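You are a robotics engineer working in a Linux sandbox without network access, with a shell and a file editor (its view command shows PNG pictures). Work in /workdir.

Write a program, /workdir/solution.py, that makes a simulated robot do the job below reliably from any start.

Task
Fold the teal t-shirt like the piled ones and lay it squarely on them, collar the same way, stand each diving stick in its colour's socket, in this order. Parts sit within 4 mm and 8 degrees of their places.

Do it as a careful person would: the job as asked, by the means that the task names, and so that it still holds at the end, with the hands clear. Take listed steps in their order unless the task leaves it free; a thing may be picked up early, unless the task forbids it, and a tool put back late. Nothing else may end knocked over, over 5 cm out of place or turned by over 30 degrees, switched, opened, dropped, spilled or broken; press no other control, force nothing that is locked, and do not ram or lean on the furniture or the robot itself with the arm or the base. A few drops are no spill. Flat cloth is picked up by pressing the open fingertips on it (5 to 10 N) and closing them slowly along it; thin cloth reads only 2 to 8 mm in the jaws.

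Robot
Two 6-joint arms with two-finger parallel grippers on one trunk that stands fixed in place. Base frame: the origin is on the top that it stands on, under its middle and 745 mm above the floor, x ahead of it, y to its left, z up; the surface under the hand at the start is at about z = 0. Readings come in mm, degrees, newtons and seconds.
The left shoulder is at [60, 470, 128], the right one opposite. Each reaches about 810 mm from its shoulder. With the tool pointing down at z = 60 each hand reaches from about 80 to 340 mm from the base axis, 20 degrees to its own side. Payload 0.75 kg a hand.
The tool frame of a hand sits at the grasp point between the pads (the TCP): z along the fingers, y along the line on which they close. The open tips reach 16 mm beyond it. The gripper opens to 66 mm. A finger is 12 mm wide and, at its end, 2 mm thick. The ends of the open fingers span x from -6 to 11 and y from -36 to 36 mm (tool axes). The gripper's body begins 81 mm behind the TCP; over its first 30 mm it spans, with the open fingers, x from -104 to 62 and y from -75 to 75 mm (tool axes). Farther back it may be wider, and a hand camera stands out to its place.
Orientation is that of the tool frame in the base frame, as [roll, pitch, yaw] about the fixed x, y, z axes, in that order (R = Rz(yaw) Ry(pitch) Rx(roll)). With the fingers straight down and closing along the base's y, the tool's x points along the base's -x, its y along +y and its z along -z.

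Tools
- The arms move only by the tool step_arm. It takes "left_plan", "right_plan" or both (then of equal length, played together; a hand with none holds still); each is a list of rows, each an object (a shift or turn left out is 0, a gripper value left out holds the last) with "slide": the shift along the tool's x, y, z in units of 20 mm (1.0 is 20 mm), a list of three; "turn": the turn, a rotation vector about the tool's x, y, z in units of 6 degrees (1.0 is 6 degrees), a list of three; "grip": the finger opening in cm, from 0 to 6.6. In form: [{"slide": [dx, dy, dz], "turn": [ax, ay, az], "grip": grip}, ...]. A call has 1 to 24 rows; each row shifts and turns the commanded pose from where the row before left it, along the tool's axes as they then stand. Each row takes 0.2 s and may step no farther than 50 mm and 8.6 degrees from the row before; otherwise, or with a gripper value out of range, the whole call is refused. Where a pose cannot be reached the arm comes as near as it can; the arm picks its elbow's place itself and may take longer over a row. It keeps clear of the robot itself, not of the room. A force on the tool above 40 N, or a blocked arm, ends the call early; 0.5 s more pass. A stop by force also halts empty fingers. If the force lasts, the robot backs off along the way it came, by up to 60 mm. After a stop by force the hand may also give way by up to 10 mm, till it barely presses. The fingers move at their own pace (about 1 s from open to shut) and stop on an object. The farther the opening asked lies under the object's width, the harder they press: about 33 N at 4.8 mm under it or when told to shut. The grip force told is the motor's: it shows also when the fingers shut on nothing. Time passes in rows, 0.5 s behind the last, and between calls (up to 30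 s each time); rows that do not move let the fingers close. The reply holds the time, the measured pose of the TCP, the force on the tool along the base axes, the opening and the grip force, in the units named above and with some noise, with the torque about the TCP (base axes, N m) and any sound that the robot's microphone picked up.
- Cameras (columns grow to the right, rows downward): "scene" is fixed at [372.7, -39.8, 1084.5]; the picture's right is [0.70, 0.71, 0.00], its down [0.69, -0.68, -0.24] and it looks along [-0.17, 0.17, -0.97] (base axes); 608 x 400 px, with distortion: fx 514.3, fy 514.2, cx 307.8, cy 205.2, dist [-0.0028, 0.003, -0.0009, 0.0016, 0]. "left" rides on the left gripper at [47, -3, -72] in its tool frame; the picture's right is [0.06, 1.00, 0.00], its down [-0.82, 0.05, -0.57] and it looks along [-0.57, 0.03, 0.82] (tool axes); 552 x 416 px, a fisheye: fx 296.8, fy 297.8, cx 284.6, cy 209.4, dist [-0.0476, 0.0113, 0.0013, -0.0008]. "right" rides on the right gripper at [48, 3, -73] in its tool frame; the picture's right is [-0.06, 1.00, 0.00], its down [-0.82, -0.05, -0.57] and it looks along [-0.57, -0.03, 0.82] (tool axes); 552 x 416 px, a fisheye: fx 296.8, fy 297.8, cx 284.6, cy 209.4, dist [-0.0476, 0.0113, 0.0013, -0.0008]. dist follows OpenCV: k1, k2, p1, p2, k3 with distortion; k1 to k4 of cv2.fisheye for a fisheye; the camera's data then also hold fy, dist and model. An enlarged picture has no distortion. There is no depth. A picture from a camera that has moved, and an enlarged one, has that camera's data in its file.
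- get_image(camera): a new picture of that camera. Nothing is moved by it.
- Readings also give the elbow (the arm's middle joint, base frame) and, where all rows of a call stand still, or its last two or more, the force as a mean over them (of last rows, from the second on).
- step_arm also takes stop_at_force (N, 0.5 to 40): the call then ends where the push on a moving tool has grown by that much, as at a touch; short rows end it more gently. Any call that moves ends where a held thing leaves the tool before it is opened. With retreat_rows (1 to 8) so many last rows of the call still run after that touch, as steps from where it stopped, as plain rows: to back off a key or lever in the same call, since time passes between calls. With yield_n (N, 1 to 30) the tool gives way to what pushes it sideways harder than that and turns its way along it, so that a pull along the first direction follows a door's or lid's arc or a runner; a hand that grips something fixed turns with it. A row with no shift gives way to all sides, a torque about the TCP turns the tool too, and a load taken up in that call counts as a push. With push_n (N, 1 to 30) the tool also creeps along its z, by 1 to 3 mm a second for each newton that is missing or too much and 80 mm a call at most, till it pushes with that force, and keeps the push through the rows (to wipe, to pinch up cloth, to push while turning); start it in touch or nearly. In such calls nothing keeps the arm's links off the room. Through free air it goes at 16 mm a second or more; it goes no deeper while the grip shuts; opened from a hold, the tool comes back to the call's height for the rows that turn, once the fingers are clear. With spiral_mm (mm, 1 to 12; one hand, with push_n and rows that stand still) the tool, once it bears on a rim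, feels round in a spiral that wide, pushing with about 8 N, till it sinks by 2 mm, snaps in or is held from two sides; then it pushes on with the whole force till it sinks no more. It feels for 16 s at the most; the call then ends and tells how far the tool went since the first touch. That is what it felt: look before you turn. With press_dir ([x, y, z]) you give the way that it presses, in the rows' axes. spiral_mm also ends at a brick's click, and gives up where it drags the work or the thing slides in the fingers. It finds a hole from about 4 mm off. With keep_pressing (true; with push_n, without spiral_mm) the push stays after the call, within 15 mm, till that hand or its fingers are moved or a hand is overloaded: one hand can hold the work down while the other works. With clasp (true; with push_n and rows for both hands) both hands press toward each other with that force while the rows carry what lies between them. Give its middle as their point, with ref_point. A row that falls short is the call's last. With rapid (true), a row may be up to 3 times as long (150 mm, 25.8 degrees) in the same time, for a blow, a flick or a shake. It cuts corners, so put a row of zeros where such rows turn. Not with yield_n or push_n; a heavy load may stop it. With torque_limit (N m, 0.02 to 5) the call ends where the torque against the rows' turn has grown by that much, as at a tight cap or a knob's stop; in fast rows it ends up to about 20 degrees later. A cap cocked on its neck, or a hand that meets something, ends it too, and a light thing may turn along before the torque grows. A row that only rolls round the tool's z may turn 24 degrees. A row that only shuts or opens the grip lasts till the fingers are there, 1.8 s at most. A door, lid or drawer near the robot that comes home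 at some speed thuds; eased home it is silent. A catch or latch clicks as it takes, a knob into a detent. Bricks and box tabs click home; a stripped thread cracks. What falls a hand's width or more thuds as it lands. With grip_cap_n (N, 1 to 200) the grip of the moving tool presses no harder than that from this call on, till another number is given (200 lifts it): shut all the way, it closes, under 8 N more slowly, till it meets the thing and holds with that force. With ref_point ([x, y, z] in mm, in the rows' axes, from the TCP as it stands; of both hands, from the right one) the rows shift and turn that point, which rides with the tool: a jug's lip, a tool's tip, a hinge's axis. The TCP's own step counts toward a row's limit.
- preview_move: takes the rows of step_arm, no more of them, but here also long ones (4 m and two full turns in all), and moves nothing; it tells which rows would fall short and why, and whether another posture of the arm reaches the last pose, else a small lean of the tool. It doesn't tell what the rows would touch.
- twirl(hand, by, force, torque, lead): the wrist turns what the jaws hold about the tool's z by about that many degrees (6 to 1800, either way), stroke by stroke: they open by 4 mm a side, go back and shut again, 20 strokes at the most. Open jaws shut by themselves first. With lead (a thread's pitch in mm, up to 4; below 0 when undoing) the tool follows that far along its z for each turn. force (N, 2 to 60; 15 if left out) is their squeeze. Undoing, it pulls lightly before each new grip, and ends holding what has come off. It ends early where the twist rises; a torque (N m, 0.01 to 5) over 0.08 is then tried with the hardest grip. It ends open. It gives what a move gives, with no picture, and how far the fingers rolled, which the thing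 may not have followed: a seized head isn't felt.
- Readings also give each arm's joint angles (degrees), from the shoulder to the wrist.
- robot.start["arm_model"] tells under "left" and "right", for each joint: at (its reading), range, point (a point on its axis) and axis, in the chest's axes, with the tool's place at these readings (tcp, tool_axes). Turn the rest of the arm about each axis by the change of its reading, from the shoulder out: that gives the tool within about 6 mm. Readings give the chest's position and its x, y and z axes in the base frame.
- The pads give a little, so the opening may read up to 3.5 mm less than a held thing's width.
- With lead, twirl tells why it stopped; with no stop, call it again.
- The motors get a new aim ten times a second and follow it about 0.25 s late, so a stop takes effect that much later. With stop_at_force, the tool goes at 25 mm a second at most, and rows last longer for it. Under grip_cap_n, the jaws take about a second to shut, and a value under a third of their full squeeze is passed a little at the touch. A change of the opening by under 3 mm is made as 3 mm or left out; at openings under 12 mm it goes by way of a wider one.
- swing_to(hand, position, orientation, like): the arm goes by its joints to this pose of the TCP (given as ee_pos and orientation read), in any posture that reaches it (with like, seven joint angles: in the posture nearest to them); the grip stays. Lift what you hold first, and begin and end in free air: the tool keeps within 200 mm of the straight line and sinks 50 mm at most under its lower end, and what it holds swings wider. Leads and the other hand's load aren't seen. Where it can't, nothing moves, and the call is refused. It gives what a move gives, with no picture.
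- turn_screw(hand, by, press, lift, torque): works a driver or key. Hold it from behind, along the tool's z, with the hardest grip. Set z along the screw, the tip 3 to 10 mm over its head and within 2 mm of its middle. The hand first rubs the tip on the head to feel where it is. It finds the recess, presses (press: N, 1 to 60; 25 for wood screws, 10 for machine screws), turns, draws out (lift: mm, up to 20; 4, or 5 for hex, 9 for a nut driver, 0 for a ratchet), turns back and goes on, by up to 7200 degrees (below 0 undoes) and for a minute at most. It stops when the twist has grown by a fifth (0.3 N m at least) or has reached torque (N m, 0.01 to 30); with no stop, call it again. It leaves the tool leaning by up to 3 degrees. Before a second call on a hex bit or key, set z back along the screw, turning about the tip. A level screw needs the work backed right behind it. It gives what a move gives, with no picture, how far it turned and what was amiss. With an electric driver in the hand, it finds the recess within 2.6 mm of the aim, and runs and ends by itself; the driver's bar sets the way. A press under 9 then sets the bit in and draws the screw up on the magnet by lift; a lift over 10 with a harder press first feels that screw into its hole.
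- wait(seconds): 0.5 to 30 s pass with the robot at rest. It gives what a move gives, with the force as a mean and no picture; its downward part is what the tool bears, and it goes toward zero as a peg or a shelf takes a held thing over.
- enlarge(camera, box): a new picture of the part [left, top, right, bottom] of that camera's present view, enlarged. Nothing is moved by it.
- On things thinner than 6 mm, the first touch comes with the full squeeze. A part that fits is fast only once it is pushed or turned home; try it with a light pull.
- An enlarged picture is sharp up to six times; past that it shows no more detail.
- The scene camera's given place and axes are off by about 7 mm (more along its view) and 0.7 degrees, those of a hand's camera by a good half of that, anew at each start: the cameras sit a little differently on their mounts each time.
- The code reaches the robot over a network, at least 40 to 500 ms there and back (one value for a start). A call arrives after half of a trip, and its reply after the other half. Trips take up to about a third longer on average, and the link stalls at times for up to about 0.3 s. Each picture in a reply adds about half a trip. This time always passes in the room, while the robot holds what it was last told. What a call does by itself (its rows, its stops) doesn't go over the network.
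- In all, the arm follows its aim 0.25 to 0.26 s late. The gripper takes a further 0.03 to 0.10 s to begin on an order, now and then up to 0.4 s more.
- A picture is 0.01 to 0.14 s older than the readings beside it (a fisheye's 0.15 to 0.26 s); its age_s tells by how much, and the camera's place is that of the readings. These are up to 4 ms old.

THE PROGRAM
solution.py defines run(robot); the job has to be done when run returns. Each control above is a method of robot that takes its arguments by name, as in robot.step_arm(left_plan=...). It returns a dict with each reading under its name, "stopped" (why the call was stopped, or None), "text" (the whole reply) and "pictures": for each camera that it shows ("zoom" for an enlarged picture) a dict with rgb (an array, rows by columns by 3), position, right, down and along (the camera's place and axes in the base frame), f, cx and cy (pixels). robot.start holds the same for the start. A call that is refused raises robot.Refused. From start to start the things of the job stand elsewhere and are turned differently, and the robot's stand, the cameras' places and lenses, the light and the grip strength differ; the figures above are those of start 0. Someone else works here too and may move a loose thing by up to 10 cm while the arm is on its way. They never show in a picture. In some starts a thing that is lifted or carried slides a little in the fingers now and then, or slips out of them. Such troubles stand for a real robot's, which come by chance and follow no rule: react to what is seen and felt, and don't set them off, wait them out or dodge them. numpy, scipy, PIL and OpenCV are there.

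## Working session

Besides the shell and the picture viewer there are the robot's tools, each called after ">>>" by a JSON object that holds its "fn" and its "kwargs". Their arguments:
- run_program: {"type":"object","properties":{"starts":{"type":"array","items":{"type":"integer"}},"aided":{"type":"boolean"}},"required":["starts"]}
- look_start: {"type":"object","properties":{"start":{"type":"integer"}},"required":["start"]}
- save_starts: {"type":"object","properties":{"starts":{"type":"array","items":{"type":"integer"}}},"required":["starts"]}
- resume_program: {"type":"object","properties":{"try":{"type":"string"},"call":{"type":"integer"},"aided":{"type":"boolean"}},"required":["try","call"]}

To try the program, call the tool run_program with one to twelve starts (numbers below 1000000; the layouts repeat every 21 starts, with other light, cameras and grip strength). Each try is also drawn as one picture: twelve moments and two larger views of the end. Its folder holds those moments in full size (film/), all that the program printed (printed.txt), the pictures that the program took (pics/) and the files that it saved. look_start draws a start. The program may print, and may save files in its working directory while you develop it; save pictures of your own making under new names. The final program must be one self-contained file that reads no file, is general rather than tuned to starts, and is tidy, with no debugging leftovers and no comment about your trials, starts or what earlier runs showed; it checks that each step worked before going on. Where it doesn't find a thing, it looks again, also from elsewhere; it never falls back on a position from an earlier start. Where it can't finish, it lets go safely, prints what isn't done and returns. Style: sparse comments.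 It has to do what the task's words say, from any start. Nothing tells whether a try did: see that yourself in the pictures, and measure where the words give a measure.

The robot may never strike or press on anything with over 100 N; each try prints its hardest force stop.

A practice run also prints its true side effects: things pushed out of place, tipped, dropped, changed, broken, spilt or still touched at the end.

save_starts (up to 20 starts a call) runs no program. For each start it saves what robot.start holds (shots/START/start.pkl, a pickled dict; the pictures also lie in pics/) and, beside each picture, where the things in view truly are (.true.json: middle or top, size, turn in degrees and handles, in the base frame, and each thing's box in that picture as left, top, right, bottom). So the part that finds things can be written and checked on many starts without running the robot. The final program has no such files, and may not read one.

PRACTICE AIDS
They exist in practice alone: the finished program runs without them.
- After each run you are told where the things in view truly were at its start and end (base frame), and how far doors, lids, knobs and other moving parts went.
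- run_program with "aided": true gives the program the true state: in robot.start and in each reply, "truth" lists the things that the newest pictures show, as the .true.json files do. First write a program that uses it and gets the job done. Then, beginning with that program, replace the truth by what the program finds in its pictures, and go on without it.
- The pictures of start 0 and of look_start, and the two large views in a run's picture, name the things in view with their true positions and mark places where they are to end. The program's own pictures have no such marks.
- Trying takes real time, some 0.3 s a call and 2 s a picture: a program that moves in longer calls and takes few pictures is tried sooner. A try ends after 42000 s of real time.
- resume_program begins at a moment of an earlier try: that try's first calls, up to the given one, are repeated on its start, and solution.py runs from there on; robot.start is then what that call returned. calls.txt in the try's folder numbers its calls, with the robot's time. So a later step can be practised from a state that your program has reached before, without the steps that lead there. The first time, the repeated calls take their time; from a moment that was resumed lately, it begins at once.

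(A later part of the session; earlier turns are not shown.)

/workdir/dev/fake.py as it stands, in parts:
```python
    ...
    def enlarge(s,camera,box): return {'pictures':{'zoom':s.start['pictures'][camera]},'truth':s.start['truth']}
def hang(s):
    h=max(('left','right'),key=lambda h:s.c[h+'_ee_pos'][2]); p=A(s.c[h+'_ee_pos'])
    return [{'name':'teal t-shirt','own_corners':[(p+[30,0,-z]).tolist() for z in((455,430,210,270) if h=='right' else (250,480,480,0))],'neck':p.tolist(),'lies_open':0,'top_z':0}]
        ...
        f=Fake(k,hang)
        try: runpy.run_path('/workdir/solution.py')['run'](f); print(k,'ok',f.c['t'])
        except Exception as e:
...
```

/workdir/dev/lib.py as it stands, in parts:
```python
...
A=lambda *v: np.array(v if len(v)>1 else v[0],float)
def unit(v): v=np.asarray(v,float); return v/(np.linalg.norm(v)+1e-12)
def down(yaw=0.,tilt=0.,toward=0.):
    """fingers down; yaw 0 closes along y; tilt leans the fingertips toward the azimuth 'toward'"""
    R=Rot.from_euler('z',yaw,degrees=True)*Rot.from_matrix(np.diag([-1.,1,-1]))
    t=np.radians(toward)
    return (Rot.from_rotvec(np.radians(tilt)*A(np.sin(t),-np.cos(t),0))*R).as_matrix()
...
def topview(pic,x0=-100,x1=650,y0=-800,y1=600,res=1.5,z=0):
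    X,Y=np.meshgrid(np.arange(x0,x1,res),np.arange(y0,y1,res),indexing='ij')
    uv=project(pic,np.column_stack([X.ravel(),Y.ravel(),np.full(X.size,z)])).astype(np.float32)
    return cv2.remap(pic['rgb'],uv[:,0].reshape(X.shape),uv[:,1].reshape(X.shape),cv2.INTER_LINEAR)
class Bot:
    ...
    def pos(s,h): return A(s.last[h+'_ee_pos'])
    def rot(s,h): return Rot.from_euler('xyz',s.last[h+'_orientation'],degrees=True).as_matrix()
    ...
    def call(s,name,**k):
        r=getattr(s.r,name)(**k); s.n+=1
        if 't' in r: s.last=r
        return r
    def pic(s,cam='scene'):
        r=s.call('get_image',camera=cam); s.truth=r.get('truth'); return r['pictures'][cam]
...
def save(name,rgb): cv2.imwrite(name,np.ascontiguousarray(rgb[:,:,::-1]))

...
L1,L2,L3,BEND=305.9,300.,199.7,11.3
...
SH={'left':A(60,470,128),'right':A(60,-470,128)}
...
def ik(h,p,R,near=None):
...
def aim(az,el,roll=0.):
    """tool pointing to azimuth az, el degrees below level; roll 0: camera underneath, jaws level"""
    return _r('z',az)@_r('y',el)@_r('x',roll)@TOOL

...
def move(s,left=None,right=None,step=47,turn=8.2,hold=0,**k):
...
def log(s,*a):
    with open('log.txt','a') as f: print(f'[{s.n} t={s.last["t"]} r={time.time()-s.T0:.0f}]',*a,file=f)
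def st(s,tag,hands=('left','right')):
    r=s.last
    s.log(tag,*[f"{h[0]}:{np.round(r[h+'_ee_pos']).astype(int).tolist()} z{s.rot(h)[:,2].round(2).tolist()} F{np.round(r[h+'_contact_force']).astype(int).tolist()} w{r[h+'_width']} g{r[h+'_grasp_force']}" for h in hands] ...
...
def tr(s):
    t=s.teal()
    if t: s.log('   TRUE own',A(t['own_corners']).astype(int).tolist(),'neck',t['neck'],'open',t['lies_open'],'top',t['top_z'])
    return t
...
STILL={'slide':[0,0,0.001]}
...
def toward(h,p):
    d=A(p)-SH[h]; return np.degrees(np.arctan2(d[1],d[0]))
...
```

>>> {"fn": "run_program", "kwargs": {"starts": [11,0,20,13,15], "aided": true}}

```text
start 11: the program ran to its end; ended at 69 s after 29 calls; force stops 0; side effects: none; picture: runs/008_start11/film.png
truly, at the start (base frame, mm): teal t-shirt middle [376.0, -153.0, 26.0], its own corners (two of the hem, then the upper outer ends) [[357.0, -155.0, 1.0], [414.0, -190.0, 1.0], [450.0, -212.0, 5.0], [284.0, -119.0, 1.0]], the middle of its top edge [430.0, -255.0, 1.0], 24% lying open; red diving stick middle [459.0, 369.0, 8.0], turned -33.0 degrees; yellow diving stick middle [517.0, 159.0, 8.0], turned 133.0 degrees; green diving stick middle [427.0, 201.0, 8.0], turned -17.0 degrees; blue diving stick middle [507.0, 351.0, 8.0], turned -2.0 degrees; pink diving stick middle [419.0, 377.0, 8.0], turned 27.0 degrees; purple diving stick middle [470.0, 210.0, 8.0], turned 162.0 degrees; folded white t-shirt middle [240.0, 145.0, 31.0], turned 123.0 degrees; folded orange t-shirt middle [238.0, 156.0, 10.0], turned 121.0 degrees; diving stick stand middle [295.0, 385.0, 18.0], turned -180.0 degrees
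truly, at the end (base frame, mm): teal t-shirt middle [388.0, -422.0, 29.0], its own corners (two of the hem, then the upper outer ends) [[363.0, -435.0, 1.0], [285.0, -382.0, 6.0], [399.0, -368.0, 27.0], [483.0, -428.0, 2.0]], the middle of its top edge [437.0, -445.0, 18.0], 18% lying open; red diving stick middle [459.0, 369.0, 8.0], turned -33.0 degrees; yellow diving stick middle [517.0, 159.0, 8.0], turned 133.0 degrees; green diving stick middle [427.0, 201.0, 8.0], turned -17.0 degrees; blue diving stick middle [507.0, 351.0, 8.0], turned -2.0 degrees; pink diving stick middle [419.0, 377.0, 8.0], turned 27.0 degrees; purple diving stick middle [470.0, 210.0, 8.0], turned 162.0 degrees; diving stick stand middle [295.0, 385.0, 18.0], turned -180.0 degrees; folded white t-shirt middle [240.0, 145.0, 31.0], turned 123.0 degrees; folded orange t-shirt middle [238.0, 156.0, 10.0], turned 121.0 degrees

start 0: the program ran to its end; ended at 63 s after 29 calls; force stops 0; side effects: none; picture: runs/008_start0/film.png
truly, at the start (base frame, mm): teal t-shirt middle [369.0, -128.0, 26.0], its own corners (two of the hem, then the upper outer ends) [[351.0, -121.0, 1.0], [385.0, -179.0, 1.0], [407.0, -215.0, 5.0], [302.0, -55.0, 1.0]], the middle of its top edge [370.0, -243.0, 1.0], 24% lying open; red diving stick middle [469.0, 410.0, 8.0], turned -30.0 degrees; yellow diving stick middle [521.0, 219.0, 8.0], turned 127.0 degrees; green diving stick middle [369.0, 235.0, 8.0], turned -38.0 degrees; blue diving stick middle [520.0, 443.0, 8.0], turned 0.0 degrees; pink diving stick middle [411.0, 403.0, 8.0], turned 88.0 degrees; purple diving stick middle [445.0, 158.0, 8.0], turned 153.0 degrees; folded white t-shirt middle [172.0, 189.0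, 31.0], turned 79.0 degrees; diving stick stand middle [295.0, 435.0, 18.0], turned -180.0 degrees; folded orange t-shirt middle [175.0, 201.0, 10.0], turned 76.0 degrees
truly, at the end (base frame, mm): teal t-shirt middle [194.0, -241.0, 21.0], its own corners (two of the hem, then the upper outer ends) [[155.0, -18.0, 2.0], [139.0, -261.0, 16.0], [211.0, -282.0, 1.0], [334.0, -255.0, 9.0]], the middle of its top edge [246.0, -337.0, 2.0], 29% lying open; red diving stick middle [469.0, 410.0, 8.0], turned -30.0 degrees; yellow diving stick middle [521.0, 219.0, 8.0], turned 127.0 degrees; green diving stick middle [369.0, 235.0, 8.0], turned -38.0 degrees; blue diving stick middle [520.0, 443.0, 8.0], turned 0.0 degrees; pink diving stick middle [411.0, 403.0, 8.0], turned 88.0 degrees; purple diving stick middle [445.0, 158.0, 8.0], turned 153.0 degrees; diving stick stand middle [295.0, 435.0, 18.0], turned -180.0 degrees; folded white t-shirt middle [172.0, 189.0, 31.0], turned 79.0 degrees; folded orange t-shirt middle [175.0, 201.0, 10.0], turned 76.0 degrees

start 20: the program ran to its end; ended at 59 s after 29 calls; force stops 0; side effects: none; picture: runs/008_start20/film.png
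truly, at the start (base frame, mm): teal t-shirt middle [271.0, -137.0, 26.0], its own corners (two of the hem, then the upper outer ends) [[252.0, -133.0, 1.0], [294.0, -185.0, 1.0], [320.0, -218.0, 5.0], [195.0, -73.0, 1.0]], the middle of its top edge [287.0, -251.0, 1.0], 24% lying open; red diving stick middle [411.0, 460.0, 8.0], turned -29.0 degrees; yellow diving stick middle [467.0, 304.0, 8.0], turned 138.0 degrees; green diving stick middle [357.0, 251.0, 8.0], turned -5.0 degrees; blue diving stick middle [479.0, 491.0, 8.0], turned 9.0 degrees; pink diving stick middle [365.0, 435.0, 8.0], turned 37.0 degrees; purple diving stick middle [421.0, 290.0, 8.0], turned 169.0 degrees; folded white t-shirt middle [188.0, 233.0, 31.0], turned 97.0 degrees; diving stick stand middle [245.0, 485.0, 18.0], turned -180.0 degrees; folded orange t-shirt middle [186.0, 238.0, 10.0], turned 94.0 degrees
truly, at the end (base frame, mm): teal t-shirt middle [373.0, 19.0, 16.0], its own corners (two of the hem, then the upper outer ends) [[144.0, 44.0, 4.0], [391.0, 19.0, 43.0], [523.0, 63.0, -17.0], [427.0, 2.0, 40.0]], the middle of its top edge [531.0, -9.0, 3.0], 31% lying open; red diving stick middle [411.0, 460.0, 8.0], turned -29.0 degrees; yellow diving stick middle [467.0, 304.0, 8.0], turned 138.0 degrees; green diving stick middle [357.0, 251.0, 8.0], turned -5.0 degrees; blue diving stick middle [479.0, 491.0, 8.0], turned 9.0 degrees; pink diving stick middle [365.0, 435.0, 8.0], turned 37.0 degrees; purple diving stick middle [421.0, 290.0, 8.0], turned 169.0 degrees; diving stick stand middle [245.0, 485.0, 18.0], turned -180.0 degrees; folded white t-shirt middle [188.0, 233.0, 31.0], turned 97.0 degrees; folded orange t-shirt middle [186.0, 238.0, 10.0],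 turned 94.0 degrees

start 13: the program ran to its end; ended at 50 s after 21 calls; force stops 0; side effects: none; picture: runs/008_start13/film.png
truly, at the start (base frame, mm): teal t-shirt middle [355.0, -227.0, 26.0], its own corners (two of the hem, then the upper outer ends) [[337.0, -235.0, 1.0], [402.0, -253.0, 1.0], [442.0, -263.0, 5.0], [256.0, -221.0, 1.0]], the middle of its top edge [435.0, -310.0, 1.0], 24% lying open; red diving stick middle [374.0, 196.0, 8.0], turned -30.0 degrees; yellow diving stick middle [514.0, 112.0, 8.0], turned 129.0 degrees; green diving stick middle [421.0, 124.0, 8.0], turned -19.0 degrees; blue diving stick middle [510.0, 274.0, 8.0], turned 10.0 degrees; pink diving stick middle [436.0, 312.0, 8.0], turned 35.0 degrees; purple diving stick middle [470.0, 160.0, 8.0], turned 162.0 degrees; diving stick stand middle [295.0, 335.0, 18.0], turned -180.0 degrees; folded white t-shirt middle [191.0, 134.0, 31.0], turned 81.0 degrees; folded orange t-shirt middle [194.0, 147.0, 10.0], turned 79.0 degrees
truly, at the end (base frame, mm): teal t-shirt middle [337.0, -172.0, 7.0], its own corners (two of the hem, then the upper outer ends) [[244.0, -24.0, 2.0], [88.0, -233.0, 7.0], [312.0, -173.0, 10.0], [507.0, -36.0, 1.0]], the middle of its top edge [496.0, -271.0, 9.0], 73% lying open; red diving stick middle [374.0, 196.0, 8.0], turned -30.0 degrees; yellow diving stick middle [514.0, 112.0, 8.0], turned 129.0 degrees; green diving stick middle [421.0, 124.0, 8.0], turned -19.0 degrees; blue diving stick middle [510.0, 274.0, 8.0], turned 10.0 degrees; pink diving stick middle [436.0, 312.0, 8.0], turned 35.0 degrees; purple diving stick middle [470.0, 160.0, 8.0], turned 162.0 degrees; diving stick stand middle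 [295.0, 335.0, 18.0], turned -180.0 degrees; folded white t-shirt middle [191.0, 134.0, 31.0], turned 81.0 degrees

start 15: the program ran to its end; ended at 45 s after 21 calls; force stops 0; side effects: none; picture: runs/008_start15/film.png
truly, at the start (base frame, mm): teal t-shirt middle [348.0, -292.0, 26.0], its own corners (two of the hem, then the upper outer ends) [[329.0, -293.0, 1.0], [381.0, -334.0, 1.0], [414.0, -360.0, 5.0], [260.0, -248.0, 1.0]], the middle of its top edge [389.0, -400.0, 1.0], 24% lying open; red diving stick middle [457.0, 303.0, 8.0], turned -29.0 degrees; yellow diving stick middle [512.0, 154.0, 8.0], turned 131.0 degrees; green diving stick middle [424.0, 141.0, 8.0], turned -19.0 degrees; blue diving stick middle [514.0, 327.0, 8.0], turned 19.0 degrees; pink diving stick middle [406.0, 320.0, 8.0], turned 33.0 degrees; purple diving stick middle [473.0, 137.0, 8.0], turned 170.0 degrees; folded white t-shirt middle [258.0, 126.0, 31.0], turned 96.0 degrees; folded orange t-shirt middle [256.0, 131.0, 10.0], turned 94.0 degrees; diving stick stand middle [295.0, 335.0, 18.0], turned -180.0 degrees
truly, at the end (base frame, mm): teal t-shirt middle [317.0, -407.0, 22.0], its own corners (two of the hem, then the upper outer ends) [[234.0, -320.0, 5.0], [368.0, -413.0, 10.0], [370.0, -437.0, 1.0], [349.0, -407.0, 31.0]], the middle of its top edge [256.0, -429.0, 51.0], 23% lying open; red diving stick middle [457.0, 303.0, 8.0], turned -29.0 degrees; yellow diving stick middle [512.0, 154.0, 8.0], turned 131.0 degrees; green diving stick middle [424.0, 141.0, 8.0], turned -19.0 degrees; blue diving stick middle [514.0, 327.0, 8.0], turned 19.0 degrees; pink diving stick middle [406.0, 320.0, 8.0], turned 33.0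 degrees; purple diving stick middle [473.0, 137.0, 8.0], turned 170.0 degrees; diving stick stand middle [295.0, 335.0, 18.0], turned -180.0 degrees; folded white t-shirt middle [245.0, 144.0, 31.0], turned 98.0 degrees; folded orange t-shirt middle [259.0, 138.0, 10.0], turned 100.0 degrees
```

```bash
cd /workdir; for s in 11 0 20 15; do echo == $s; grep -E -B1 'airshut' runs/008_start$s/log.txt | cut -c1-230; done; grep -A1 -E 'spread|laid' runs/008_start13/log.txt | cut -c1-200
cat > dev/tv.py <<'E'
import sys,json; sys.path.insert(0,'/workdir/dev')
from lib import *
def load(f):
    p=json.load(open(f[:-4]+'.json')); p['rgb']=cv2.imread(f)[:,:,::-1].copy(); return p
if __name__=='__main__':
    x0,x1,y0,y1=map(int,sys.argv[2:6]); res=float(sys.argv[6]); ims=[]
    for f in sys.argv[7:]:
        im=topview(load(f),x0,x1,y0,y1,res).copy()
        for x in range(-(-x0//100)*100,x1,100):
            for y in range(-(-y0//100)*100,y1,100): cv2.drawMarker(im,(int((y-y0)/res),int((x-x0)/res)),(255,0,0),0,6)
        ims.append(im)
    save(sys.argv[1],np.hstack(ims))
E
python3 dev/tv.py dev/t.png 0 620 -500 100 1.0 $(ls runs/008_start13/pics/*scene.png | tail -1) $(ls runs/008_start13/pics/*right.png | tail -1)
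```

```text
== 11
[8 t=24.7 r=487]    TRUE own [[380, -98, 178], [326, -81, 198], [400, -8, 421], [439, -88, 360]] neck [376.0, -73.0, 609.0] open 0.1 top 632.0
[11 t=30.1 r=589] airshut l:[444, -92, 373] z[0.34, -0.94, -0.08] F[-8, 8, -1] w0.0 g19.1 r:[365, -86, 598] z[0.62, 0.78, -0.03] F[-3, -4, -8] w3.6 g25.9 
--
[17 t=41.4 r=711]    TRUE own [[364, -92, 1], [314, -96, 1], [357, 14, 14], [461, -95, 5]] neck [397.0, -100.0, 71.0] open 0.17 top 92.0
[20 t=47.4 r=885] airshut l:[351, 64, 677] z[0.57, -0.78, 0.27] F[-4, 4, -8] w0.0 g19.2 r:[360, 20, 34] z[0.36, 0.88, -0.32] F[-3, -4, 6] w8.2 g20.9 
== 0
[8 t=19.8 r=384]    TRUE own [[394, -100, 159], [331, -100, 176], [385, -7, 401], [447, -65, 343]] neck [385.0, -71.0, 592.0] open 0.11 top 606.0
[11 t=28.4 r=527] airshut l:[398, -105, 173] z[0.28, -0.96, -0.08] F[-4, 5, 2] w3.2 g9.0 r:[362, -91, 600] z[0.63, 0.78, -0.02] F[-3, -5, -7] w3.4 g33.4 
--
[17 t=39.5 r=731]    TRUE own [[357, 55, 667], [331, 20, 453], [358, 30, 250], [368, 108, 403]] neck [407.0, 35.0, 284.0] open 0.1 top 699.0
[20 t=44.7 r=812] airshut l:[356, 65, 675] z[0.58, -0.77, 0.27] F[-2, 5, -7] w3.1 g9.8 r:[336, 25, 469] z[0.32, 0.94, -0.08] F[-2, -6, -3] w5.6 g22.2 
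== 20
[8 t=23.1 r=483]    TRUE own [[380, -105, 182], [327, -85, 204], [384, -36, 424], [441, -72, 372]] neck [376.0, -71.0, 616.0] open 0.11 top 639.0
[11 t=26.9 r=551] airshut l:[388, -108, 199] z[0.25, -0.96, -0.08] F[-8, 9, 2] w2.5 g26.3 r:[366, -88, 599] z[0.62, 0.78, -0.03] F[-3, -6, -7] w3.5 g8.4 
--
[17 t=38.6 r=755]    TRUE own [[370, 54, 661], [442, 75, 436], [341, 94, 210], [434, 68, 393]] neck [389.0, 27.0, 272.0] open 0.11 top 693.0
[20 t=42.6 r=818] airshut l:[358, 70, 675] z[0.57, -0.78, 0.27] F[-6, 5, -10] w2.5 g25.9 r:[444, 79, 454] z[0.43, 0.9, -0.08] F[-8, -9, -5] w0.0 g19.6 
== 15
[8 t=22.2 r=408]    TRUE own [[344, -17, 390], [422, -68, 225], [430, -94, 218], [383, -95, 642]] neck [368.0, -133.0, 435.0] open 0.13 top 672.0
[11 t=26.5 r=484] airshut l:[435, -96, 232] z[0.31, -0.95, -0.08] F[-9, 11, 1] w0.0 g25.7 r:[361, -90, 657] z[0.62, 0.78, 0.07] F[-4, -5, -10] w3.2 g6.0 
[12 t=31.4 r=597] spread l:[419, 4, 500] z[0.53, -0.77, -0.34] F[-1, 2, -2] w1.9 g32.9 r:[421, -263, 496] z[0.84, 0.41, -0.35] F[5, 2, 0] w3.4 g11.0 
[13 t=31.4 r=605]    TRUE own [[488, -26, 184], [421, -226, 71], [391, -175, 306], [437, -2, 482]] neck [438.0, -259.0, 480.0] open 0.12 top 509.0
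[15 t=39.5 r=739] laid l:[478, 10, 44] z[0.33, -0.48, -0.82] F[-11, 8, 1] w1.9 g32.4 r:[484, -268, 47] z[0.53, 0.25, -0.81] F[-9, -1, 1] w3.5 g11.3 
[16 t=39.5 r=745]    TRUE own [[244, -24, 2], [88, -233, 7], [312, -174, 10], [483, -7, 9]] neck [491.0, -265.0, 26.0] open 0.71 top 51.0
```

View /workdir/dev/t.png

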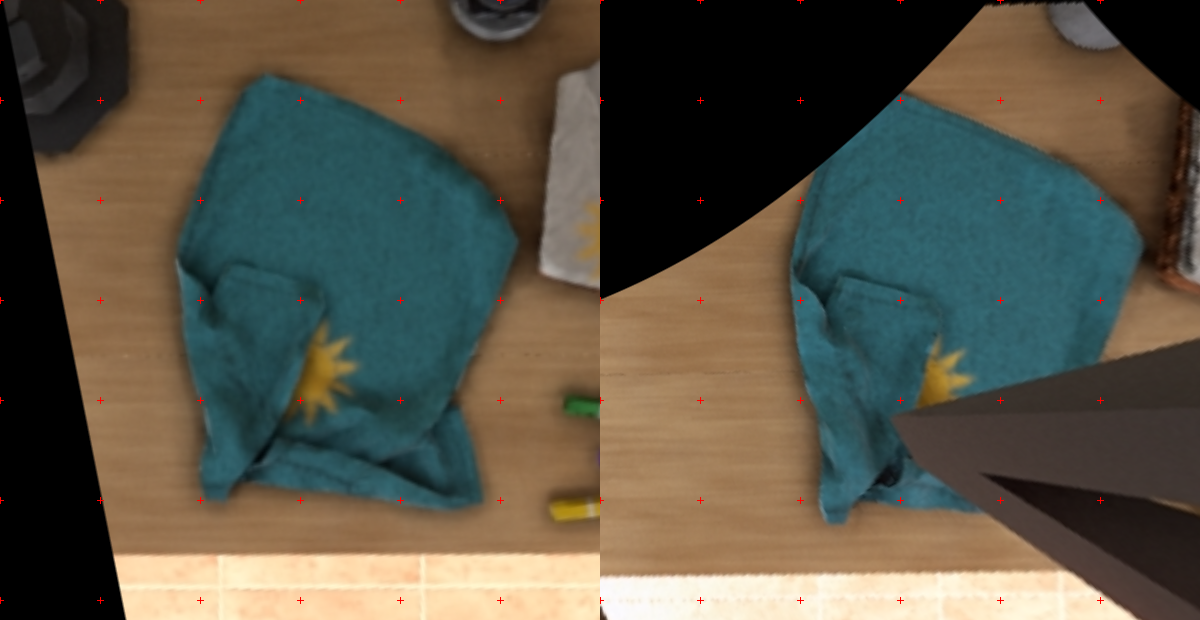

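```bash
cd /workdir
cat >> dev/lib.py <<'E'
def reach(h,tip,els=(90,80,70,60,50,45,40,35,30),az=None):
    """steepest pose with the fingertips at tip, jaws level"""
    for e in els:
        R=aim(toward(h,tip) if az is None else az,e)
        p=A(tip)-R[:,2]*16
        if all(ik(h,p+d,R) is not None for d in (A(0,0,0),A(0,0,60),unit((p-SH[h])*[1,1,0])*12)): return e
    raise ValueError(f'reach {h} {tip}')
def tipose(h,tip,el=None,az=None):
    if el is None: el=reach(h,tip,els=range(90,-41,-5),az=az) if tip[2]<120 else min(reach(h,tip,els=range(60,-41,-5),az=az),60)
    R=aim(toward(h,tip) if az is None else az,el); return A(tip)-R[:,2]*16,R
def pinch1(b,h,xy,R,op=45,push=6,n=4,z=8,base=0):
    tip=A(xy[0],xy[1],base+z); p=tip-R[:,2]*16
    b.move(**{h:[(p+[0,0,55],R,op),(p,R)]}); b.st('near',[h])
    rows=[STILL]*n+[dict(STILL,grip=op/10*f) for f in (.75,.5,.25,0,0,0,0)]
    b.call('step_arm',**{h+'_plan':rows},push_n=push,press_dir=(R.T@[0,0,-1]).tolist()); b.st('shut',[h])
def yawfit(h,d):
    """tool-down frame that closes along direction d"""
    y=np.degrees(np.arctan2(d[1],d[0]))-90; return y
def downclose(h,p,d):
    t=toward(h,p); y=yawfit(h,d); y=t+(y-t+90)%180-90; return down(y)
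def rel(b,hands,mm=30):
    b.call('step_arm',**{h+'_plan':[dict(STILL,grip=mm/10)]*3 for h in hands})
E
cat > solution.py <<'E'
import sys,os; sys.path.insert(0,'/workdir/dev')
from lib import *
TH=np.radians(10); U=A(np.cos(TH),np.sin(TH),0); V=A(-U[1],U[0],0); E0=A(125,-175,0); Z=A(0,0,1)
def lane(s,w,z): return E0+U*s-V*w+Z*z
def two(b,pts,w0,span,**k):
    b.move(left=[tipose('left',lane(s,w0,z),el=min(50,reach('left',lane(s,w0,z),els=range(60,-41,-5)))) for s,z in pts],right=[tipose('right',lane(s,w0+span,z),el=50 if z>150 else 60,az=40) if ik('right',*tipose('right',lane(s,w0+span,z),el=50,az=40)) is not None else tipose('right',lane(s,w0+span,z)) for s,z in pts],**k)
def survey(b):
    b.move(left=[(b.pos('left')+[0,30,100],None,66),(A(300,330,300),down())],right=[(b.pos('right')+[0,0,120],None,66),(A(300,-330,330),aim(25,105))]); b.pic('right'); b.pic(); return b.tr()
def run(robot):
    b=Bot(robot); k=int(os.getcwd().split('start')[-1])
    t={t['name']:t for t in robot.start['truth']}['teal t-shirt']; c=A(t['centre']); n=unit((A(t['neck'])-c)*[1,1,0]); m=A(-n[1],n[0],0)
    g=A(t['neck'])+m*15+n*3; R=downclose('right',g,m)
    b.move(left=(A(330,250,250),down()),right=(A(g[0],g[1],130),R))
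    pinch1(b,'right',g,R,55)
    b.move(right=[(A(g[0],g[1],200),R),(A(390,-560,500),aim(-15,10))],hold=2)
    b.move(right=[(A(390,-560,430),aim(-15,20)),(A(390,-230,90),aim(35,60)),(A(390,-150,30),aim(45,75))],step=40); b.st('laid')
    N=b.pos('right')+b.rot('right')[:,2]*14
    rel(b,['right'],45); t=survey(b)
    N=A(t['neck']); S=A(t['own_corners'][3]); S=S+unit((N-S)*[1,1,0])*18
    pl=tipose('left',A(N[0],N[1]-5,5)); Rr=downclose('right',S,np.cross(N-S,Z))
    b.move(left=(pl[0]+Z*80,pl[1],45),right=(A(S[0],S[1],90),Rr,45)); b.pic('left'); b.pic('right')
    pinch1(b,'left',N-[0,5,0],pl[1]); pinch1(b,'right',S,Rr)
    b.move(left=(b.pos('left')+Z*120,None),right=(b.pos('right')+Z*120,None))
    two(b,[(60,470)],20,285,hold=3); b.st('spread'); b.tr()
    two(b,[(20,400),(370,30)],20,285,step=40); b.st('laid')
    rel(b,['left','right']); t=survey(b)
    hb,ha=A(t['own_corners'][:2]); e=unit((ha-hb)*[1,1,0]); up=np.cross(e,Z); up*=np.sign(up@(A(t['neck'])-ha))
    ga=ha-e*14+up*14; gb=hb+e*14+up*14
    pl=tipose('left',A(ga[0],ga[1],5)); Rr=downclose('right',gb,up-e)
    b.move(left=(pl[0]+Z*80,pl[1],45),right=(A(gb[0],gb[1],90),Rr,45)); b.pic('left'); b.pic('right')
    pinch1(b,'left',ga,pl[1]); pinch1(b,'right',gb,Rr)
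    b.move(left=(b.pos('left')+Z*120,None),right=(b.pos('right')+Z*120,None))
    two(b,[(250,480),(400,470)],5,{15:275,14:285,7:275,13:285}[k],hold=3); b.st('spread'); b.pic(); b.tr()
    two(b,[(405,400),(10,30)],5,{15:275,14:285,7:275,13:285}[k],step=40); b.st('laid')
    rel(b,['left','right']); t=survey(b)
    b.move(right=(A(250,-720,300),aim(-50,70))); b.pic(); b.tr()
E
sed -i 's/def hang(s):/def hang(s):\n    return [{"name":"teal t-shirt","own_corners":[[300,-400,0],[140,-200,0],[400,-260,0],[470,-370,0]],"neck":[395,-145,0],"lies_open":0,"top_z":0}]/' dev/fake.py; python3 dev/fake.py 15 14 7 13
```

```text
15 FAIL [39, 23, 143, 134] ValueError('left cannot reach [ 390.69742135 -142.03701861  140.92621926] [ 0.27266024 -0.50462493 -0.81915204]')
14 FAIL [39, 23, 143, 134] ValueError('left cannot reach [ 390.69742135 -142.03701861  140.92621926] [ 0.27266024 -0.50462493 -0.81915204]')
7 FAIL [39, 23, 143, 134] ValueError('left cannot reach [ 390.69742135 -142.03701861  140.92621926] [ 0.27266024 -0.50462493 -0.81915204]')
13 FAIL [39, 23, 143, 134] ValueError('left cannot reach [ 390.69742135 -142.03701861  140.92621926] [ 0.27266024 -0.50462493 -0.81915204]')
```

```bash
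cd /workdir; sed -i "s/b.move(left=(b.pos('left')+Z\*120,None),right=(b.pos('right')+Z\*120,None))/b.move(left=tipose('left',b.pos('left')+Z*120),right=(b.pos('right')+Z*120,None))/; s/(b.pos('left')+\[0,30,100\],None,66)/(b.pos('left')+[0,40,70],None,66)/; s/pl\[0\]+Z\*80/pl[0]+Z*55/" solution.py; python3 dev/fake.py 15
```

```text
15 FAIL [39, 25, 6, 185, 183] ValueError('reach right [ 197.65884925 -471.89340112  400.        ]')
```

```bash
cd /workdir; cat >> dev/lib.py <<'E'
_G=sorted([(a,e) for a in range(-90,91,5) for e in range(-100,61,5)],key=lambda g:(g[0]*.6)**2+g[1]**2)
def fit(h,tip,az,el):
    """pose with the fingertips at tip, as near to (az, el) as the arm allows"""
    for da,de in _G:
        R=aim(az+da,el+de); p=A(tip)-R[:,2]*16; q=ik(h,p,R)
        if q is not None and q[2]>24 and q[2]<168 and abs(q[4])<115 and abs(q[3])<120 and abs(q[4])>8 and np.hypot(*(p-R[:,2]*L3-SH[h])[:2])>130: return p,R
    raise ValueError(f'fit {h} {tip}')
E
python3 - <<'E'
s=open('/workdir/solution.py').read()
a=s.index("    b.move(left=[tipose"); e=s.index("def survey")
s=s[:a]+"    b.move(left=[fit('left',lane(s,w0,z),-70,50) for s,z in pts],right=[fit('right',lane(s,w0+span,z),70,55) for s,z in pts],**k)\n"+s[e:]
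s=s.replace("two(b,[(20,400),(370,30)]","two(b,[(20,400),(137,277),(253,153),(370,30)]").replace("two(b,[(405,400),(10,30)]","two(b,[(405,400),(273,277),(142,153),(10,30)]")
open('/workdir/solution.py','w').write(s)
E
python3 dev/fake.py 15 14 7 13
```

```text
15 FAIL [39, 24, 6, 205] ValueError('fit right [ 237.05115937 -464.94747401  470.        ]')
14 FAIL [39, 24, 6, 205] ValueError('fit right [ 237.05115937 -464.94747401  470.        ]')
7 FAIL [39, 24, 6, 205] ValueError('fit right [ 237.05115937 -464.94747401  470.        ]')
13 FAIL [39, 24, 6, 205] ValueError('fit right [ 237.05115937 -464.94747401  470.        ]')
```

```bash
cd /workdir; python3 - <<'E'
import sys; sys.path.insert(0,'dev')
from lib import *
for tip in ([200,-470,400],[240,-470,400],[240,-470,330],[280,-470,400],[240,-540,400]):
    print(tip)
    for el in (105,90,75,60,45,30,15,0,-20):
        s=''
        for az in range(-120,121,20):
            R=aim(az,el); p=A(tip)-R[:,2]*16; q=ik('right',p,R)
            s+='   .    ' if q is None else '%3d/%-4d'%(np.hypot(*(p-R[:,2]*L3-SH['right'])[:2]),q[4])
        if s.strip(' .'): print('%4d'%el,s)
E
```

```text
[200, -470, 400]
  75    .       .       .       .    103/123  89/119  84/118  89/119 103/123    .       .       .       .    
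  60    .       .       .       .     89/123    .       .       .     89/123    .       .       .       .    
[240, -470, 400]
 105 159/123    .       .       .       .       .       .       .       .       .       .       .    159/123 
  75    .       .       .    159/123 141/119 128/116 124/115 128/116 141/119 159/123    .       .       .    
  60    .       .       .    156/121 119/114  86/105  72/100  86/105 119/114 156/121    .       .       .    
  45    .       .       .    167/123 116/115  63/105    .     63/105 116/115 167/123    .       .       .    
  30    .       .       .       .    125/120  64/116    .     64/116 125/120    .       .       .       .    
  15    .       .       .       .    135/123    .       .       .    135/123    .       .       .       .    
   0    .       .       .       .    139/123    .       .       .    139/123    .       .       .       .    
 -20    .       .       .       .    132/121  70/116    .     70/116 132/121    .       .       .       .    
[240, -470, 330]
 105 159/110 178/114 197/118 213/121 225/123    .       .       .    225/123 213/121 197/118 178/114 159/110 
  90 180/114 180/114 180/114 179/114 179/114 179/114 179/114 179/114 179/114 179/114 180/114 180/114 180/114 
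  75 213/121 197/118 178/114 159/110 141/106 128/103 124/102 128/103 141/106 159/110 178/114 197/118 213/121 
  60    .    225/123 193/117 156/111 119/104  86/95   72/89   86/95  119/104 156/111 193/117 225/123    .    
  45    .       .    214/122 167/115 116/108  63/97     .     63/97  116/108 167/115 214/122    .       .    
  30    .       .       .    183/119 125/115  64/112    .     64/112 125/115 183/119    .       .       .    
  15    .       .       .    195/123 135/120  72/123    .     72/123 135/120 195/123    .       .       .    
   0    .       .       .       .    139/123    .       .       .    139/123    .       .       .       .    
 -20    .       .       .       .       .     70/121    .     70/121    .       .       .       .       .    
[280, -470, 400]
 105 198/120    .       .       .       .       .       .       .       .       .       .       .    198/120 
  75    .       .       .    198/120 180/116 168/113 164/112 168/113 180/116 198/120    .       .       .    
  60    .       .       .    190/117 153/108 124/100 112/97  124/100 153/108 190/117    .       .       .    
  45    .       .       .    195/116 142/105  92/92   67/80   92/92  142/105 195/116    .       .       .    
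  30    .       .       .    205/116 142/106  77/91     .     77/91  142/106 205/116    .       .       .    
  15    .       .       .    214/117 146/107  75/96     .     75/96  146/107 214/117    .       .       .    
   0    .       .       .    217/118 149/108  75/-96    .     75/-96 149/108 217/118    .       .       .    
 -20    .       .       .    211/120 145/107  75/-87    .     75/-87 145/107 211/120    .       .       .    
[240, -540, 400]
 105    .       .       .       .       .       .       .       .       .       .       .    170/122 153/118 
  75    .       .    170/122 153/118 141/115 137/114 142/115 155/118 173/122    .       .       .       .    
  60    .       .    165/119 128/111  97/103  85/99  100/104 132/112 169/120    .       .       .       .    
  45    .       .    173/120 120/111  69/99     .     75/101 127/112 179/121    .       .       .       .    
  30    .       .    186/122 126/114  62/107    .     70/108 133/115 193/123    .       .       .       .    
  15    .       .    197/123 133/117  67/115    .     75/115 142/118    .       .       .       .       .    
   0    .       .       .    137/118  70/117    .     78/116 145/118    .       .       .       .       .    
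 -20    .       .       .    131/115  65/106    .     73/107 139/116    .       .       .       .       .    
```

```bash
cd /workdir; python3 - <<'E'
s=open('/workdir/dev/lib.py').read()
s=s.replace("abs(q[4])<115","abs(q[4])<120").replace("[:2])>130: return p,R","[:2])>110: return p,R")
open('/workdir/dev/lib.py','w').write(s)
E
cat > solution.py <<'E'
import sys,os; sys.path.insert(0,'/workdir/dev')
from lib import *
TH=np.radians(10); U=A(np.cos(TH),np.sin(TH),0); V=A(-U[1],U[0],0); E0=A(125,-175,0); Z=A(0,0,1)
def lane(s,w,z): return E0+U*s-V*w+Z*z
def pose(h,tip): return fit(h,tip,-70,50) if h=='left' else fit(h,tip,50,70)
def drape(b,hold,s0,sg,z0=14):
    """hold: hand -> (w, l)"""
    L=max(l for w,l in hold.values())
    b.move(**{h:[pose(h,lane(s0+sg*90,w,l+45)),pose(h,lane(s0+sg*20,w,l+35))] for h,(w,l) in hold.items()},hold=3); b.st('spread'); b.pic(); b.tr()
    fs=np.linspace(0,L,5)
    b.move(**{h:[pose(h,lane(s0+sg*min(f,l-5),w,max(l-f,z0))) for f in fs] for h,(w,l) in hold.items()},step=42); b.st('laid')
    rel(b,['left','right']); return survey(b)
def survey(b):
    b.move(left=[(b.pos('left')+[0,40,70],None,66),(A(300,330,300),down())],right=[(b.pos('right')+[0,0,120],None,66),(A(300,-330,330),aim(25,105))]); b.pic('right')
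    b.move(right=(A(300,-640,300),aim(0,90))); b.pic(); return b.tr()
def grab2(b,ga,gb,db):
    pl=tipose('left',A(ga[0],ga[1],5)); Rr=downclose('right',gb,db)
    b.move(left=(pl[0]+Z*55,pl[1],45),right=(A(gb[0],gb[1],90),Rr,45)); b.pic('left'); b.pic('right')
    pinch1(b,'left',ga,pl[1]); pinch1(b,'right',gb,Rr)
    b.move(left=tipose('left',b.pos('left')+Z*120),right=(b.pos('right')+Z*120,None))
def run(robot):
    b=Bot(robot); k=int(os.getcwd().split('start')[-1]); flip=k in (7,13)
    t={t['name']:t for t in robot.start['truth']}['teal t-shirt']; c=A(t['centre']); n=unit((A(t['neck'])-c)*[1,1,0]); m=A(-n[1],n[0],0)
    g=A(t['neck'])+m*15+n*3; y=(np.degrees(np.arctan2(n[1],n[0]))+90)%180-90
    R=down(y if not flip else y-180*np.sign(y)); b.log('yaw',y)
    b.move(left=(A(330,250,250),down()),right=(A(g[0],g[1],130),R))
    pinch1(b,'right',g,R,55)
    y1=-150 if not flip else -40
    b.move(right=[(A(g[0],g[1],200),R),(A(390,y1-410,500),aim(-15,10))],hold=2)
    b.move(right=[(A(390,y1-410,430),aim(-15,20)),(A(390,y1-80,90),aim(35,55)),(A(390,y1,30),aim(45,65))],step=40); b.st('laid')
    rel(b,['right'],45); t=survey(b)
    N=A(t['neck']); S=A(t['own_corners'][3]); S=S+unit((N-S)*[1,1,0])*18
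    if flip:
        Sa=A(t['own_corners'][2]); Sa=Sa+unit((N-Sa)*[1,1,0])*18
        grab2(b,Sa,S,np.cross(N-S,Z))
        drape(b,{'left':(-60,330),'right':(370,330)},20,1)
        return
    grab2(b,N-[0,5,0],S,np.cross(N-S,Z))
    t=drape(b,{'left':(90,400),'right':(360,310)},20,1)
    hb,ha=A(t['own_corners'][:2]); e=unit((ha-hb)*[1,1,0]); up=np.cross(e,Z); up*=np.sign(up@(A(t['neck'])-ha))
    ga=ha-e*8+up*14; gb=hb+e*8+up*14
    grab2(b,ga,gb,up-e); d=np.linalg.norm((ga-gb)[:2])
    drape(b,{'left':(10,395),'right':(10+max(d,265),395)},420,-1)
E
python3 dev/fake.py 15 14 7 13
```

```text
15 FAIL [39, 39, 11, 5, 205] ValueError('fit left [ 549.32355349 -191.56870404   14.        ]')
14 FAIL [39, 39, 11, 5, 205] ValueError('fit left [ 549.32355349 -191.56870404   14.        ]')
7 FAIL [39, 35, 17, 185, 183] ValueError('reach left [ 399.21812996 -242.01698915    5.        ]')
13 FAIL [39, 35, 17, 185, 183] ValueError('reach left [ 399.21812996 -242.01698915    5.        ]')
```

```bash
cd /workdir; ls -la . dev runs
```

```text
.:
total 36
drwxr-xr-x  7 agent agent 4096 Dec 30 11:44 .
drwxr-xr-x 22 root  root  4096 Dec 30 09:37 ..
drwxr-xr-x  3 agent agent 4096 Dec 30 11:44 dev
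drwxr-xr-x  2 agent agent 4096 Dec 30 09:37 pics
drwxr-xr-x 22 agent agent 4096 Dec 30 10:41 runs
drwxr-xr-x 25 agent agent 4096 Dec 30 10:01 shots
-rw-r--r--  1 agent agent 2686 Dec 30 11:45 solution.py
drwxr-xr-x  3 agent agent 4096 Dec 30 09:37 start0

dev:
total 8700
drwxr-xr-x 3 agent agent    4096 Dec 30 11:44 .
drwxr-xr-x 7 agent agent    4096 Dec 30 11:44 ..
drwxr-xr-x 2 agent agent    4096 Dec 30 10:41 __pycache__
-rw-r--r-- 1 agent agent    2728 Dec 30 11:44 fake.py
-rw-r--r-- 1 agent agent   11549 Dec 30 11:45 lib.py
-rw-r--r-- 1 agent agent 2147197 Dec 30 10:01 m0.png
-rw-r--r-- 1 agent agent 2154477 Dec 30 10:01 m1.png
-rw-r--r-- 1 agent agent 2204274 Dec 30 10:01 m2.png
-rw-r--r-- 1 agent agent 1762862 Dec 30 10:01 m3.png
-rw-r--r-- 1 agent agent     439 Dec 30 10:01 mont.py
-rw-r--r-- 1 agent agent  586726 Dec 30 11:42 t.png
-rw-r--r-- 1 agent agent     606 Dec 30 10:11 tile.py
-rw-r--r-- 1 agent agent     572 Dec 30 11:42 tv.py

runs:
total 88
drwxr-xr-x 22 agent agent 4096 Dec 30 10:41 .
drwxr-xr-x  7 agent agent 4096 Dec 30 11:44 ..
drwxr-xr-x  3 agent agent 4096 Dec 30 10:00 002_start1
drwxr-xr-x  4 agent agent 4096 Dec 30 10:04 004_start15
drwxr-xr-x  4 agent agent 4096 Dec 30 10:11 005_start15
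drwxr-xr-x  4 agent agent 4096 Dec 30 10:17 006_start15
drwxr-xr-x  4 agent agent 4096 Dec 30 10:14 006_start3
drwxr-xr-x  4 agent agent 4096 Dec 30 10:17 006_start4
drwxr-xr-x  4 agent agent 4096 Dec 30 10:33 007_start0
drwxr-xr-x  4 agent agent 4096 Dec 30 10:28 007_start11
drwxr-xr-x  4 agent agent 4096 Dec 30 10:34 007_start13
drwxr-xr-x  4 agent agent 4096 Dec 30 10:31 007_start15
drwxr-xr-x  4 agent agent 4096 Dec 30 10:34 007_start20
drwxr-xr-x  4 agent agent 4096 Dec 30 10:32 007_start4
drwxr-xr-x  4 agent agent 4096 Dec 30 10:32 007_start5
drwxr-xr-x  4 agent agent 4096 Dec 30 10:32 007_start7
drwxr-xr-x  4 agent agent 4096 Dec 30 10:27 007_start8
drwxr-xr-x  4 agent agent 4096 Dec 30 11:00 008_start0
drwxr-xr-x  4 agent agent 4096 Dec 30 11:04 008_start11
drwxr-xr-x  4 agent agent 4096 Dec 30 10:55 008_start13
drwxr-xr-x  4 agent agent 4096 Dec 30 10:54 008_start15
drwxr-xr-x  4 agent agent 4096 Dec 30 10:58 008_start20
```

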